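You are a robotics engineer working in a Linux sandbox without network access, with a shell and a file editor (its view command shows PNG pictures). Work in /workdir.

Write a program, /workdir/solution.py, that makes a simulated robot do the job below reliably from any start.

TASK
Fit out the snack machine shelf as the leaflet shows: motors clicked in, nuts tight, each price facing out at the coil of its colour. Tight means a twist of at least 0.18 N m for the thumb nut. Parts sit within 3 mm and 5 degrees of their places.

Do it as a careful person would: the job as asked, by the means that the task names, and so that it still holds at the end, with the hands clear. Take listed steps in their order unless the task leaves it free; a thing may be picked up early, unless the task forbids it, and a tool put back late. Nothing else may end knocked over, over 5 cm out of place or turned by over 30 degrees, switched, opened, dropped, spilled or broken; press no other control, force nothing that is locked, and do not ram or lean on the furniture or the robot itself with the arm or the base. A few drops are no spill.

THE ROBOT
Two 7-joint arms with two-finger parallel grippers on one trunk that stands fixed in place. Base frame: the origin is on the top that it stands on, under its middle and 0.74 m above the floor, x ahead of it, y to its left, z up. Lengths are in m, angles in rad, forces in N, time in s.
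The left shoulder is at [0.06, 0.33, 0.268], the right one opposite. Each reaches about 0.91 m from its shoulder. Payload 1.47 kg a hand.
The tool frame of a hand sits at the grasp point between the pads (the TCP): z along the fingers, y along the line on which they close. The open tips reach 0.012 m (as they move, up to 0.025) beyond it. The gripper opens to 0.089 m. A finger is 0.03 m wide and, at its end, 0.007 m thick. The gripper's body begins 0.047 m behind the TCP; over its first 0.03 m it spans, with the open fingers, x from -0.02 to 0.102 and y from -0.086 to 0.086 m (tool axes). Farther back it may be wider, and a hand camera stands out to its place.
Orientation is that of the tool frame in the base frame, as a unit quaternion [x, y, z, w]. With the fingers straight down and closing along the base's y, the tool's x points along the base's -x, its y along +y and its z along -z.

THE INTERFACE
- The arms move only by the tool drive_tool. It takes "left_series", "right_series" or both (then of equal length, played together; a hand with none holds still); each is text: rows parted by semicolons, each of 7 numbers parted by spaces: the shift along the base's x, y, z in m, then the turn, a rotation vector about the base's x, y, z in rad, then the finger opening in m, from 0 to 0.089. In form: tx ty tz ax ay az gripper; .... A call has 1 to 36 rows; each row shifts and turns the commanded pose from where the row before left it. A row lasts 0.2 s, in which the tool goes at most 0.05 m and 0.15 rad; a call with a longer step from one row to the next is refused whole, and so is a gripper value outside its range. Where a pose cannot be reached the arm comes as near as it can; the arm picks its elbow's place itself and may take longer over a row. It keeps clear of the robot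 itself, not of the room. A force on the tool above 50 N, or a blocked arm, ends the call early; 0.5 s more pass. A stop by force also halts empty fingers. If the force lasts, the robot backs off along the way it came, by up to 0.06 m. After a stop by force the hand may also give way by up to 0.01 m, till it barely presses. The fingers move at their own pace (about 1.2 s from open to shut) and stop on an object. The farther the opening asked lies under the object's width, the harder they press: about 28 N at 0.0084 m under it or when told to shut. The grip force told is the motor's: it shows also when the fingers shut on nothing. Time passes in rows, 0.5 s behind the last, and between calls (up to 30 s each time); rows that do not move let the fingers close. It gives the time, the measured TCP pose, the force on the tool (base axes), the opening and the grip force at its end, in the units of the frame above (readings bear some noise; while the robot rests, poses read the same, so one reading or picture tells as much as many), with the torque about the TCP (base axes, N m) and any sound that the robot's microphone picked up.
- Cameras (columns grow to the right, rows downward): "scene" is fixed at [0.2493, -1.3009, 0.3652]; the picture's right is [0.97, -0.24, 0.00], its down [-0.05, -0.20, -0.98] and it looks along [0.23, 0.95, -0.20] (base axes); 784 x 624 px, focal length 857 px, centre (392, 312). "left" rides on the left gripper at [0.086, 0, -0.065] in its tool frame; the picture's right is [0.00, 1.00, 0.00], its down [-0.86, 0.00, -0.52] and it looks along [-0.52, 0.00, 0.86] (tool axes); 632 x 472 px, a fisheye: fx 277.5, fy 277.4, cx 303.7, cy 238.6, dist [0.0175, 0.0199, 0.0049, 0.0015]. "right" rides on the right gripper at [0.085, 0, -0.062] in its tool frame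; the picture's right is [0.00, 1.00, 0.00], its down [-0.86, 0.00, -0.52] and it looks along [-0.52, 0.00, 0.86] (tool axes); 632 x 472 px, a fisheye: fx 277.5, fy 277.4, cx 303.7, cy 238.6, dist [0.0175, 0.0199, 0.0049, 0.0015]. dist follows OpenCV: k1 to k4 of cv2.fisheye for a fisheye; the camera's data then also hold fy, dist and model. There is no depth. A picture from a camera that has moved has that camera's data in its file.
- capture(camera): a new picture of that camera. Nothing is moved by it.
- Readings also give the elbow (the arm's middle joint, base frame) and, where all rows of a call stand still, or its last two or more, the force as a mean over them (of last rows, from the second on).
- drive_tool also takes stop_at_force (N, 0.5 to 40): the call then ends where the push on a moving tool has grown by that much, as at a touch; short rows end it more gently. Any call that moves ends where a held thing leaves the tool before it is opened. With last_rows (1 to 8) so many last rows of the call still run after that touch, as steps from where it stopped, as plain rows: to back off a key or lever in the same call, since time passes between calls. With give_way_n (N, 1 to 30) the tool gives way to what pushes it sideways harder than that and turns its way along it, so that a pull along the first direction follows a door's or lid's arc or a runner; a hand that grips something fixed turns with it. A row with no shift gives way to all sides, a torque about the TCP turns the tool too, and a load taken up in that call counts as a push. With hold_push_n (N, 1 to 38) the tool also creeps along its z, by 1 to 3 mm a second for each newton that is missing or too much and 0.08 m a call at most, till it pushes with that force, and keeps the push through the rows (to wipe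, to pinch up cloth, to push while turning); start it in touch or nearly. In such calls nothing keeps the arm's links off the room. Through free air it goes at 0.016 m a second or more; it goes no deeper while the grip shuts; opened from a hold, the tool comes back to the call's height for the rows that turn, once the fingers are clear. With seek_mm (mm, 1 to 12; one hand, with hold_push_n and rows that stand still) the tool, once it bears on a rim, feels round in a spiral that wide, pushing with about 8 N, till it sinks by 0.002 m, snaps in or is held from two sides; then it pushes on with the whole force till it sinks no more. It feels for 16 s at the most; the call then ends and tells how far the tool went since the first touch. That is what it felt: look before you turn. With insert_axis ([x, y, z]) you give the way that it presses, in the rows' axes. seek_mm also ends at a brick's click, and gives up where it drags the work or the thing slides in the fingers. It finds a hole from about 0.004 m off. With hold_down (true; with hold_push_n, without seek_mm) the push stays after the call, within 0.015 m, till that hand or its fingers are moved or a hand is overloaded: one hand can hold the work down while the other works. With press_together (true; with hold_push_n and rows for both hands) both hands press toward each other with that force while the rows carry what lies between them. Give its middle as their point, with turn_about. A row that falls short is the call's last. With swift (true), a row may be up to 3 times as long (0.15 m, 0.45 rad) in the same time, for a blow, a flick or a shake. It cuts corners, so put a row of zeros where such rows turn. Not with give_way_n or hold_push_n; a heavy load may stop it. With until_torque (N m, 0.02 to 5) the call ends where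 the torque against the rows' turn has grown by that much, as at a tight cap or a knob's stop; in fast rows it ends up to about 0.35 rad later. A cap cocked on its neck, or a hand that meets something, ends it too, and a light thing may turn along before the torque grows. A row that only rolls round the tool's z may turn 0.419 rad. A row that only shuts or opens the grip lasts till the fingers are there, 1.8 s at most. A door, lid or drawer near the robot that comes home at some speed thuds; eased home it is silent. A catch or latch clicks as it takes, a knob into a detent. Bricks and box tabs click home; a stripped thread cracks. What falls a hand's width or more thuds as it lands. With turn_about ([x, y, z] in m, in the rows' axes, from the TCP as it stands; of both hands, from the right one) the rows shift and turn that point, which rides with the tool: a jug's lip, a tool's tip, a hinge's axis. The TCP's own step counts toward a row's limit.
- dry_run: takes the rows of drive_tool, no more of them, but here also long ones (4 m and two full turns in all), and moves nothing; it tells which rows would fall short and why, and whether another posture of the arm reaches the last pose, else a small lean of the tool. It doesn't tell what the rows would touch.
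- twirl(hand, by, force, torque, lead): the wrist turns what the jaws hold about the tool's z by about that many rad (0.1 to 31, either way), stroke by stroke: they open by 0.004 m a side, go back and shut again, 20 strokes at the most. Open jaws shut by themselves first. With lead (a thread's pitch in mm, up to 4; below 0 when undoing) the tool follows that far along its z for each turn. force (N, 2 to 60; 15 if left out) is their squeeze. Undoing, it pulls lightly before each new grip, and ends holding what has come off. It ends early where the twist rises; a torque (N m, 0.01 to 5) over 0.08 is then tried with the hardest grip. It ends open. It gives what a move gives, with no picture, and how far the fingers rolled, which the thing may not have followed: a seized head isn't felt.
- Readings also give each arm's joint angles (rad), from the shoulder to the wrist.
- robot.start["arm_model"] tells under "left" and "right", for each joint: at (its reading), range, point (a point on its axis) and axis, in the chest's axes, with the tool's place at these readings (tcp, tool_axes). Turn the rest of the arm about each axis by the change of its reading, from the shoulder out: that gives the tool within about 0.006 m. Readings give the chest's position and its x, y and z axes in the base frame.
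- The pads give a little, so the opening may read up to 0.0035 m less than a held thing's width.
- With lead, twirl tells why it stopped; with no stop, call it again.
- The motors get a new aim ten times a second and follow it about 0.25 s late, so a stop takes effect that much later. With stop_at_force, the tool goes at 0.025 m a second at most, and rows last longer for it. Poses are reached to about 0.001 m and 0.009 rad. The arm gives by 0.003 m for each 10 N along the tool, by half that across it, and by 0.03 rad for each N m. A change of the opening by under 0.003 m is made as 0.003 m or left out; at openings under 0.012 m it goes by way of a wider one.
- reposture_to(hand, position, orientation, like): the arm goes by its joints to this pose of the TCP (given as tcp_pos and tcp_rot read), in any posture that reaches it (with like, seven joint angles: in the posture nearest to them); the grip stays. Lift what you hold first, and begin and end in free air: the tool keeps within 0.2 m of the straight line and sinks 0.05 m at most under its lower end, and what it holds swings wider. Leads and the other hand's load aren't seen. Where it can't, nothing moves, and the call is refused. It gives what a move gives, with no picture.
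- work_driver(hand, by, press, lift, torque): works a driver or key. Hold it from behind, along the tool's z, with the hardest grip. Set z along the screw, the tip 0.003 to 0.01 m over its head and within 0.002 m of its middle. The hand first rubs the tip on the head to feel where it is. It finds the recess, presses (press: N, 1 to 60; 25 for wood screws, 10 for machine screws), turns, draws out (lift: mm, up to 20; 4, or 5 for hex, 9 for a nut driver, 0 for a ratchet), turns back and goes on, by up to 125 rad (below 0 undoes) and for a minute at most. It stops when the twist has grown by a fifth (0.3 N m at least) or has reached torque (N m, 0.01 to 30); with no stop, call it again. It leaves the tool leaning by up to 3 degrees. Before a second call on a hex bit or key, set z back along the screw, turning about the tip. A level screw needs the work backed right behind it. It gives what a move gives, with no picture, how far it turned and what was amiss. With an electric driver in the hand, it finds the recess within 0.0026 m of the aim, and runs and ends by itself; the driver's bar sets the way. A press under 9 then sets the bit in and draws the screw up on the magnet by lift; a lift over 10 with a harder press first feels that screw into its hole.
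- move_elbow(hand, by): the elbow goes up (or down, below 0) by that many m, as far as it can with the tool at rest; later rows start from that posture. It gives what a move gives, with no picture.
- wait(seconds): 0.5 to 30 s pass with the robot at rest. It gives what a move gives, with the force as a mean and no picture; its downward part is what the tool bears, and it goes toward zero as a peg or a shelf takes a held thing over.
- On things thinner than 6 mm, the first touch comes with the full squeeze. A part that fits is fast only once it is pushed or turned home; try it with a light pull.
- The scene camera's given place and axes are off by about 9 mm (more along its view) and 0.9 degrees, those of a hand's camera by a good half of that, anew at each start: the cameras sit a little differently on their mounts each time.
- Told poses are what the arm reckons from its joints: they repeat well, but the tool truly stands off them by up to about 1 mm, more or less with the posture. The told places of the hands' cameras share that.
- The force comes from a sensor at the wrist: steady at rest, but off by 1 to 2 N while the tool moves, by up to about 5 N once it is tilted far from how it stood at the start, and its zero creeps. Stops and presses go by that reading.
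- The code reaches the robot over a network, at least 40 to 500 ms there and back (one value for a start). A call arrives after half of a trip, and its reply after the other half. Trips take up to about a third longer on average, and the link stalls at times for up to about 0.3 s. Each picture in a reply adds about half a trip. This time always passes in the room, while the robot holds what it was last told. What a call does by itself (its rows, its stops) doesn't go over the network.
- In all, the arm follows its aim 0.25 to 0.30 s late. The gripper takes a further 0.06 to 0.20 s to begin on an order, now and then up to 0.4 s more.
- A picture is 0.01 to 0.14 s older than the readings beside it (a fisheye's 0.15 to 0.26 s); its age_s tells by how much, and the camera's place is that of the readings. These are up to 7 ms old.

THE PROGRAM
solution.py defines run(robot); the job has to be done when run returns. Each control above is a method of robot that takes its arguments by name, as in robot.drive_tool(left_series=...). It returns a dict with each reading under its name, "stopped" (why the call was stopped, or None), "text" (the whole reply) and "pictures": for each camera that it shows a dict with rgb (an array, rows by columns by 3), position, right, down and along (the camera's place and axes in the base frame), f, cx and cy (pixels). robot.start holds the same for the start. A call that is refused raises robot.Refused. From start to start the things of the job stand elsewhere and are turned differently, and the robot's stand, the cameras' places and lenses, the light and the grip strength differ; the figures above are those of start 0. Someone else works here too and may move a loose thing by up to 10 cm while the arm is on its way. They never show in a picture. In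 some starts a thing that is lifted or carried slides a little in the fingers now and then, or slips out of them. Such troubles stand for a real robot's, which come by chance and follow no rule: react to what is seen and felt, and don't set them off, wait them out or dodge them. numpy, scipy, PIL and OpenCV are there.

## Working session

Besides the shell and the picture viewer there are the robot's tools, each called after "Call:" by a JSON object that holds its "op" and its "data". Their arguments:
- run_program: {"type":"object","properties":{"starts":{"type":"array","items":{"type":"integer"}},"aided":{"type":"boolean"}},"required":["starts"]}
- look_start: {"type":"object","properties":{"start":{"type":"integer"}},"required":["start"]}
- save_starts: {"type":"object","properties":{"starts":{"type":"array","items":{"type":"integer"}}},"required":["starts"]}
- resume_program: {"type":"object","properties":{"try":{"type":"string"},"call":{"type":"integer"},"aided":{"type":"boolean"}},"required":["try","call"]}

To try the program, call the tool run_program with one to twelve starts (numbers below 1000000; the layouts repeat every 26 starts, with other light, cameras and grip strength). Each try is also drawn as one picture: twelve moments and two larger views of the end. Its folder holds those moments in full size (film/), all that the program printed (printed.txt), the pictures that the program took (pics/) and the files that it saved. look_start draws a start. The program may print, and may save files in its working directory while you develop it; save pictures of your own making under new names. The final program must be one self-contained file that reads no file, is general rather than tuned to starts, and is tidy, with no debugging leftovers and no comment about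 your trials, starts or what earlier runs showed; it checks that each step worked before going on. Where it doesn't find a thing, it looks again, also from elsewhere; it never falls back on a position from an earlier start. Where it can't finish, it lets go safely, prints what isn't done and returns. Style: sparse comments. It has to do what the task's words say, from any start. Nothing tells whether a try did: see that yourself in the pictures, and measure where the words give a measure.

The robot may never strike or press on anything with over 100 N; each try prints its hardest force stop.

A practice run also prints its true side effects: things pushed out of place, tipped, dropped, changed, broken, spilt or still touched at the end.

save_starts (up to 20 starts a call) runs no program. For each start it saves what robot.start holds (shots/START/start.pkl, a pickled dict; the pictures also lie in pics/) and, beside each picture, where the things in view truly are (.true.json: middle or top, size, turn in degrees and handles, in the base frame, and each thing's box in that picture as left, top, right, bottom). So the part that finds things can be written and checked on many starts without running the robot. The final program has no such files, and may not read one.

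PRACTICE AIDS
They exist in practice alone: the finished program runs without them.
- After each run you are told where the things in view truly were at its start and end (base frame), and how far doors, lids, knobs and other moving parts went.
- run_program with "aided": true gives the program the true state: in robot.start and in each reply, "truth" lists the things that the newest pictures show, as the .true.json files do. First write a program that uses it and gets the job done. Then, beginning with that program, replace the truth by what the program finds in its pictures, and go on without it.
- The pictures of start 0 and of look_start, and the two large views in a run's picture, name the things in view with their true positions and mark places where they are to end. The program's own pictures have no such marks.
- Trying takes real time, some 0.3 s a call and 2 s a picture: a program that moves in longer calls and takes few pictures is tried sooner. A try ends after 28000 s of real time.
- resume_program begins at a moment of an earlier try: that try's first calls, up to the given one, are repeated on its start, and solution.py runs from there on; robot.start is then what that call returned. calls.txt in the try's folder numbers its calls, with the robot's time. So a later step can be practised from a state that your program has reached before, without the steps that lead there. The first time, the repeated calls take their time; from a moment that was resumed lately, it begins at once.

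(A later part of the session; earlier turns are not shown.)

```bash
cd /workdir; cat dev/lib.py dev/v6.py dev/p1.py; ls runs/015_start0 runs/015_start0/* | head -50
```

```text
import glob,pickle,sys,time,json,os
for f in sorted(glob.glob('/workdir/src/[a-y]_*.py')): exec(compile(open(f).read(),f,'exec'))
np.set_printoptions(suppress=True,precision=3,linewidth=200)
def tile(L,cols,out):
    L=list(L)
    while len(L)%cols: L.append(L[0]*0)
    cv2.imwrite(out,np.vstack([np.hstack(L[i:i+cols]) for i in range(0,len(L),cols)]))
class FakeArm:
    def __init__(s,name): s.name=name; s.load=None
    def set(s,last): s.last=last; s.pose=frame(Rotation.from_quat(last[s.name+'_tcp_rot']).as_matrix(),last[s.name+'_tcp_pos']); return s
    def read(s,k): return np.array(s.last[s.name+'_'+k],float)
CN={v:k for k,v in NAMES.items()}
def true_thing(t):
    n=t['name']; T=planar(*t['centre'][:2],np.radians(t['yaw'])); z=t['foot_top_z'][0]
    if 'shelf' in n: return Thing(SHELF,T)
    if n=='leaflet': return Thing(LEAFLET,T)
    if 'rack' in n: return Thing(RACK,T)
    if 'holder' in n: return Thing(HOLDER,T)
    if 'divider' in n: return Thing(DIVIDER,T@shift(0,0,z))
    if 'tag' in n: return Thing(TAGS[CN[n.split()[0]]],T@shift(0,0,z))
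    if 'snack coil' in n: return Thing(COILS[CN[n.split()[0]]],T@shift(0,.069,max(z,0)))
    if 'cover' in n: return Thing(COVER,T@shift(0,0,z))
    if 'nut' in n: return Thing(NUT,T@shift(0,0,z))
    if 'motor' in n: return Thing(MOTOR,T@shift(0,.0075,z) if t['tilt']<45 else T@shift(0,.0285,.027)@turn(X,np.pi/2))
def load_survey(f):
    D=pickle.load(open(f,'rb')); arms={h:FakeArm(h) for h in('left','right')}; cams={}; views=[]
    for x in D['shots']:
        h=x['hand']
        if h not in cams: cams[h]=Camera(x['pic'])
        v=View(cams[h],x['pic'],arms[h].set(x['last'])); v.name=h[0]+x['name']; views.append(v)
    things=[]
    for t in D['truth']:
        a=true_thing(t)
        if not any(b.kind is a.kind and norm(b.middle-a.middle)<.01 for b in things): things.append(a)
    return cams,views,things,D
def overlay(v,things,zoom=1,size=None,centre=None,gam=.8,others=None,label=''):
    size=size or(632,472); c=np.array((304,238) if centre is None else v.camera.project(carry(inv(v.pose),centre)) if len(centre)==3 else centre)
    M=np.array([[-zoom,0,size[0]/2+zoom*c[0]],[0,-zoom,size[1]/2+zoom*c[1]]],float)
    im=cv2.warpAffine(v.image[...,::-1],M,size,flags=cv2.INTER_CUBIC); im=(255*(im/255.)**gam).astype('u1')
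    for t in things:
        T=v.seen(t); p=outline(v,t.kind.shape,T,v.scenery([o for o in(others or things) if o is not t and o.kind.name!='fingers'],t.kind.name!='fingers')[0])[0]
        for u in v.camera.project(carry(T,p))@M[:,:2].T+M[:,2]: cv2.circle(im,(int(u[0]*16),int(u[1]*16)),9 if zoom<2 else 12,(255,0,255),-1,cv2.LINE_AA,4)
    cv2.putText(im,getattr(v,'name','')+' '+label,(4,16),0,.5,(255,255,0),2)
    return im
SURVEYS=sorted(glob.glob('/workdir/runs/015*/survey.pkl'),key=lambda f:int(f.split('start')[1].split('/')[0]))+['/workdir/runs/014_start1/survey.pkl','/workdir/runs/014_start18/survey.pkl']
def load_fitted(f):
    cams,views,things,D=load_survey(f); a,b,c=pickle.load(open(f.replace('survey','fitted'),'rb'))
    for x,e in zip(cams.values(),a): x.error=e; x.doubt=.0015
    for x,e in zip(views,b): x.error=e
    for x,e in zip(things,c): x.pose=e
    return cams,views,things,D
exec(open('/workdir/dev/lib.py').read())
import collections
tm=collections.Counter(); res={}
for f in SURVEYS[int(sys.argv[1])::int(sys.argv[2])]:
    cams,views,truth,D=load_fitted(f); sv=[v for v in views if v.name[1]=='s']
    for v in views:
        g=ground(v); develop(v,(v.scenery([])[1]!=UNSEEN)&(norm(g-(.35,-.25))<.5))
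    [setattr(t,"pose",true_thing([t for t in D["truth"] if t["name"]=="leaflet"][0]).pose) for t in truth if t.kind is LEAFLET]
    sides=table_sides(sv,np.array([(.06,.33),(.06,-.33)])); out=[]
    things=[Thing(COLUMN,shift(.06,y)) for y in(.33,-.33)]+[Thing(MAST,np.eye(4))]
    for kind,z in [(SHELF,0),(LEAFLET,0)]+[(k,0) for k in COILS.values()]+[(MOTOR,0)]*3+[(k,5) for k in TAGS.values()]+[(COVER,0),(NUT,0),(NUT,0),(DIVIDER,8),(DIVIDER,8)]:
        t0=time.time(); rests=kind.rests if z==0 else [shift(0,0,z*MM)]
        t=Search(sv,things,sides).lying(kind,rests); tm[kind.name.split()[-1]]+=time.time()-t0
        if t is None: out.append(kind.name+' NONE'); continue
        e=min(apart(kind,t.pose,u.pose) for u in truth if u.kind is kind); things.append(t)
        if kind is NUT: e=min(norm(t.middle-u.middle)+.02*(1-t.pose[2,2]) for u in truth if u.kind is kind)
        res.setdefault(kind.name.split()[-1],[]).append((e*1000,t.merit,t.lead,t.edge_share,t.colour_share))
        if e>.004: out.append('%s e%.0f m%.0f l%.0f %.2f %.2f'%(kind.name,e*1000,t.merit,t.lead,t.edge_share,t.colour_share))
    print(f[-19:-11],sides[:,2].round(2),out,flush=True)
for k,a in res.items():
    a=np.array(a); ok=a[:,0]<4
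    if ok.any(): print(k,ok.sum(),len(a),'%.1fs'%(tm[k]/len(a)),'min',a[ok].min(0).round(2),'med',np.median(a[ok],0).round(2))
exec(open('/workdir/dev/lib.py').read())
SEATS=[(DIVIDER,(x,-19.3,FLOOR)) for x in(-36,36)]+[(MOTOR,(x,105.7,FLOOR)) for x in LANES.values()]+[(COILS[c],(x,64,6)) for c,x in LANES.items()]+[(COVER,(0,STUD_Y,POST_TOP))]+[(NUT,(x,STUD_Y,73)) for x in(-36,36)]+[(TAGS[c],(x,POCKET_Y,9.5)) for c,x in LANES.items()]
class R:
    class Refused(Exception): pass
def layout(s):
    r=R(); r.start=pickle.load(open(f'/workdir/shots/{s}/start.pkl','rb')); tb=Table(r); T={}
    for c in('scene','left','right'):
        for t in json.load(open(f'/workdir/shots/{s}/pics/000_{c}.true.json'))['things']: T[t['name'],tuple(t['centre'])]=t
    th=[true_thing(t) for t in T.values()]; th=[t for t in th if t.kind not in(RACK,HOLDER)]
    dv=[t for t in th if t.kind is DIVIDER]; tg=[t for t in th if t.kind in TAGS.values()]
    tb.parts=[t for t in th if t.kind not in(SHELF,LEAFLET)]; tb.shelf=[t for t in th if t.kind is SHELF][0]; lf=[t for t in th if t.kind is LEAFLET][0]
    if dv: th.append(Thing(RACK,planar(*np.mean([t.pose[:2,3] for t in dv],0),heading(dv[0].pose))))
    th.append(Thing(HOLDER,planar(*np.median([t.middle[:2] for t in tg],0),heading(tg[0].pose))))
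    tb.things+=th; tb.stocked=True; diag=abs(np.degrees(heading(lf.pose))+45)<20
    N=ring(1,4,phase=.5 if diag else 0); P=np.vstack([carry(t.pose,t.kind.hull)[:,:2] for t in th])
    tb.sides=np.c_[N,(.59,.3,.26,1.) if diag else(.79,.39,.06,.8)]; tb.sides[:,2]=np.maximum(tb.sides[:,2],(P@N.T).max(0)+.03); tb.walls=np.delete(tb.sides,2,0)
    return tb
if __name__=='__main__':
  for s in range(int(sys.argv[1]),26,int(sys.argv[2])):
    tb=layout(s); out=[]; t0=time.time()
    for kind,p in SEATS:
        seat=tb.shelf.pose@shift(*np.array(p)*MM); C=[t for t in tb.parts if t.kind is kind and t.seat is None]
        if not C: continue
        t=min(C,key=lambda t:tilt(t.pose,seat)+norm(t.middle-seat[:3,3])); w=kind.name.split()[-1][:3]+':'
        for k in range(4):
            pl=Planner(tb,t); put,final=pl.next_move(seat)
            if put is None: w+='NONE'; t.pose=seat; break
            a=put.arm; hv=moved(put.tool,(kind.rise+.012 if final else .012)*Z); qh=a.chain.settle(hv[None],put.q[None])[0][0]
            ok=a.route(pl.arounds[a],put.pick.tool,put.pick.q,hv,qh,put.grasp.width,(kind,inv(put.grasp.pose)))
            w+='%s%.0f%s'%(a.name[0].upper() if final else a.name[0],put.cost,'' if ok else '!route'); t.pose=put.pose
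            if final: break
        t.seat=1; out.append(w)
    print(s,'%.0fs'%(time.time()-t0),*out,flush=True)
runs/015_start0/calls.txt
runs/015_start0/film.png
runs/015_start0/fitted.pkl
runs/015_start0/printed.txt
runs/015_start0/solution.py
runs/015_start0/survey.pkl

runs/015_start0:
calls.txt
film
film.png
fitted.pkl
pics
printed.txt
solution.py
survey.pkl

runs/015_start0/film:
00_0s.png
01_6s.png
02_11s.png
03_22s.png
04_27s.png
05_33s.png
06_38s.png
07_45s.png
08_53s.png
09_67s.png
10_75s.png
11_78s.png

runs/015_start0/pics:
000_left.json
000_left.png
000_right.json
000_right.png
000_scene.json
000_scene.png
006_right.json
006_right.png
011_left.json
011_left.png
015_left.json
015_left.png
020_left.json
020_left.png
026_right.json
026_right.png
031_right.json
031_right.png
```

View /workdir/start0/pics/000_scene.png

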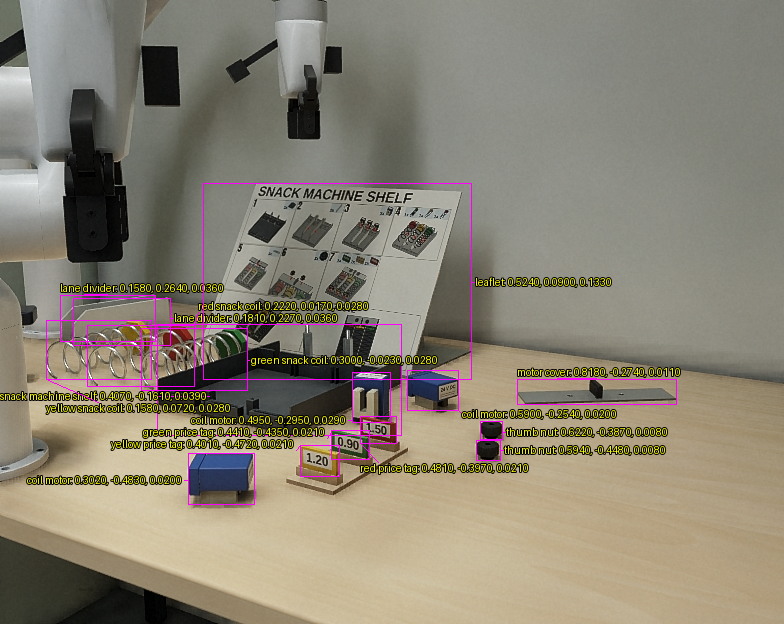

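```bash
cd /workdir; cat dev/e5r.py | head -80; head -c 1500 shots/4/pics/000_scene.true.json; tail -5 runs/013_start20/calls.txt | cut -c1-400
```

```text
def run(robot):
    np.set_printoptions(suppress=True,linewidth=200)
    b=Dev(robot); T=robot.start['truth']
    N=lambda n:[t for t in T if n in t['name']]
    park={'left':hanging((.32,.45,.33),0),'right':hanging((.32,-.5,.33),0)}
    b.rep('left',park['left'])
    def around(h,name,t,L):
        S=planar(*t['centre'][:2],np.radians(t['yaw']))
        for i,(pt,yaw,lean,dist) in enumerate(L):
            G=aim(carry(S,pt),np.radians(yaw+t['yaw']),lean,dist)
            G=moved(G,(0,0,max(0,.085-G[2,3])))
            if b.rep(h,moved(G,(0,0,.07))):
                b.go(h,G); b.cap(h,'%s%d'%(name,i)); b.go(h,moved(G,(0,0,.07)))
    h='right'
    M=N('coil motor')
    around(h,'ms',M[1],[((0,0,.03),y,l,.16) for y,l in((-90,-.1),(-30,0),(30,.1),(90,0),(-140,.3))])
    around(h,'ml',M[0],[((0,0,.03),y,l,.16) for y,l in((-90,-.3),(-20,-.3),(90,-.3),(180,-.3))])
    around(h,'tag',N('green price')[0],[((0,0,.02),y,l,.16) for y,l in((-90,-.1),(0,.2),(90,-.1),(150,0))])
    around(h,'cov',N('cover')[0],[((0,0,.0),y,l,.18) for y,l in((-90,.4),(0,0),(90,-.2))])
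    around(h,'nut',N('nut')[0],[((0,0,.01),y,l,.15) for y,l in((-90,.4),(0,-.3),(120,-.3))])
    for g in (.075,.045,.026,.005):
        b.grip(h,g); b.cap(h,'own_right%d'%(g*1000))
    b.grip(h,.089)
    b.rep(h,park[h]); h='left'
    for c in('green','yellow','red'):
        around(h,c,N(c+' snack')[0],[((0,.06,.03),90,0,.16),((0,.06,.03),0,0,.16),((0,.06,.03),180,0,.16),((0,0,.03),-70,.4,.2),((0,0,.03),20,.3,.2)][:5 if c!='red' else 5])
    around(h,'div',N('lane')[0],[((0,0,.03),0,-.2,.19),((0,0,.03),180,-.2,.19),((0,-.05,.03),-60,-.1,.18),((0,.05,.03),70,0,.18),((0,0,.03),100,.4,.2)])
    b.rep(h,hanging((.35,.1,.2),0))
    for g in (.089,.075,.058,.045,.03,.012,0):
        b.grip(h,g); b.cap(h,'own_left%d'%(g*1000))
{"time_s": 0.0, "things": [{"name": "snack machine shelf", "centre": [0.368, -0.127, 0.039], "size": [0.222, 0.252, 0.077], "yaw": -45.0, "tilt": 0, "foot_top_z": [0.0, 0.077], "box": [183, 308, 462, 473]}, {"name": "lane divider", "centre": [-0.02, 0.192, 0.036], "size": [0.004, 0.181, 0.056], "yaw": -68.0, "tilt": 0, "foot_top_z": [0.008, 0.064], "box": [74, 266, 130, 284]}, {"name": "lane divider", "centre": [-0.004, 0.151, 0.036], "size": [0.004, 0.181, 0.056], "yaw": -68.0, "tilt": 0, "foot_top_z": [0.008, 0.064], "box": [9, 274, 138, 320]}, {"name": "red snack coil", "centre": [0.149, 0.01, 0.028], "size": [0.057, 0.195, 0.057], "yaw": -44.0, "tilt": 0, "foot_top_z": [-0.001, 0.056], "box": [94, 304, 221, 384]}, {"name": "red price tag", "centre": [0.617, -0.324, 0.021], "size": [0.046, 0.005, 0.032], "yaw": -67.0, "tilt": 0, "foot_top_z": [0.005, 0.037], "box": [560, 434, 595, 477]}, {"name": "yellow snack coil", "centre": [0.127, 0.114, 0.028], "size": [0.057, 0.195, 0.057], "yaw": -50.0, "tilt": 0, "foot_top_z": [-0.001, 0.056], "box": [94, 281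, 218, 349]}, {"name": "yellow price tag", "centre": [0.516, -0.367, 0.021], "size": [0.046, 0.005, 0.032], "yaw": -67.0, "tilt": 0, "foot_top_z": [0.005, 0.037], "box": [470, 462, 502, 509]}, {"name": "green snack coil", "centre": [0.302, 0.053, 0.028], "size": [0.057, 0.195, 0.057], "yaw": -43.0, "tilt": 0, "foot_top_z": [-0.001, 0.056], "box": [216, 289, 329, 363]}, {"name": "green price tag", "centre": [0.567, -0.345, 0.021227 488.6 s wait
228 488.9 s capture
229 490.2 s drive_tool
230 491.4 s drive_tool
231 491.7 s capture
```

```bash
cd /workdir; grep -n -i "twirl\|heard\|snap" dev/e4*.py dev/base.py | cut -c1-260; grep -h -i "snap\|twist\|left the" runs/01[0-3]*/printed.txt | cut -c1-330 | head -14; df -h /workdir | tail -1; du -sh runs; cat runs/015_start0/pics/006_right.json | head -c 700
python3 - <<'E'
import json
for s in range(26):
    T={}
    for c in('scene','left','right'):
        for t in json.load(open(f'/workdir/shots/{s}/pics/000_{c}.true.json'))['things']: T[t['name'],tuple(t['centre'])]=t
    print(s,[t['yaw'] for t in T.values() if 'divider' in t['name']],[t['yaw'] for t in T.values() if 'tag' in t['name']],end=' | ')
E
```

```text
   press t=99.8 stopped in row 7 (right hand): the force on the tool changed shelf xyz [  0.  107.5  76.2] F [-0.7, -0.2, 1.4] M [0.01, 0.0, -0.01] op 0.0241 27.9 {'heard': 'snap'}
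   | ['heard: snap', "stopped in row 7 (right hand): the force on the tool changed by as much as was asked; the commanded pose now lies on the row's line, as far along as the tool got"]
    t=123.6 stopped in row 4 (right hand): the held thing left the tool; shelf xyz [159.1 138.1 139.6] F [-0.4, -0.4, 0.6] M [0.07, -0.03, 0.04] op 0.0032 1.7 {}
    t=311.5 stopped in row 4 (left hand): the held thing left the tool;  shelf xyz [-306.6  161.3  173.9] F [0.1, -0.1, 0.2] M [-0.02, 0.02, -0.01] op 0.0 2.9 {}
   twirl t=439.1 the twist at the wrist rose to the torque asked for shelf xyz [ 36.2 103.8  95.3] F [0.1, -2.2, 0.6] M [0.07, -0.07, -0.01] op 0.0368 0.2 {'fingers rolled': 13.003, 'strokes': 7}
   | ['fingers rolled: 13.003', 'strokes: 7', 'stopped: the twist at the wrist rose to the torque asked for']
/dev/vda        252G  2.3G   79G   3% /
676M	runs
{"position": [0.4163, -0.6041, 0.3989], "right": [-0.6182, -0.786, 0.0043], "down": [-0.7391, 0.5832, 0.3371], "along": [-0.2676, 0.2052, -0.9415], "f": 277.5, "cx": 303.7, "cy": 238.6, "fy": 277.4, "dist": [0.0175, 0.0199, 0.0049, 0.0015], "model": "fisheye", "age_s": 0.178}0 [-58.0, -58.0] [-47.0, -47.0, -47.0] | 1 [-112.0, -112.0] [-93.0, -93.0, -93.0] | 2 [-104.0, -104.0] [-113.0, -113.0, -113.0] | 3 [-64.0, -64.0] [-60.0, -60.0, -60.0] | 4 [-68.0, -68.0] [-67.0, -67.0, -67.0] | 5 [-45.0, -45.0] [-52.0, -52.0, -52.0] | 6 [-49.0, -49.0] [-60.0, -60.0, -60.0] | 7 [-46.0, -46.0] [-54.0, -54.0, -54.0] | 8 [-116.0, -116.0, -116.0] [-90.0, -90.0, -90.0] | 9 [-74.0, -74.0, -74.0] [-85.0, -85.0, -85.0] | 10 [-117.0, -117.0] [-83.0, -83.0, -83.0] | 11 [-40.0, -40.0] [-38.0, -38.0, -38.0] | 12 [-40.0, -40.0] [-32.0, -32.0, -32.0, -32.0] | 13 [] [-62.0, -62.0, -62.0, -62.0] | 14 [-70.0, -70.0] [-36.0, -36.0, -36.0] | 15 [-119.0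, -119.0, -119.0] [-92.0, -92.0, -92.0] | 16 [-44.0, -44.0] [-52.0, -52.0, -52.0, -52.0] | 17 [-65.0, -65.0] [-42.0, -42.0, -42.0] | 18 [-23.0, -23.0] [-33.0, -33.0, -33.0] | 19 [-42.0, -42.0] [-47.0, -47.0, -47.0] | 20 [-96.0, -96.0] [-89.0, -89.0, -89.0] | 21 [-47.0, -47.0] [-62.0, -62.0, -62.0, -62.0] | 22 [-42.0, -42.0] [-53.0, -53.0, -53.0] | 23 [-28.0, -28.0] [-43.0, -43.0, -43.0] | 24 [-70.0, -70.0, -70.0] [-102.0, -102.0, -102.0] | 25 [-42.0, -42.0] [-43.0, -43.0, -43.0] | 
```

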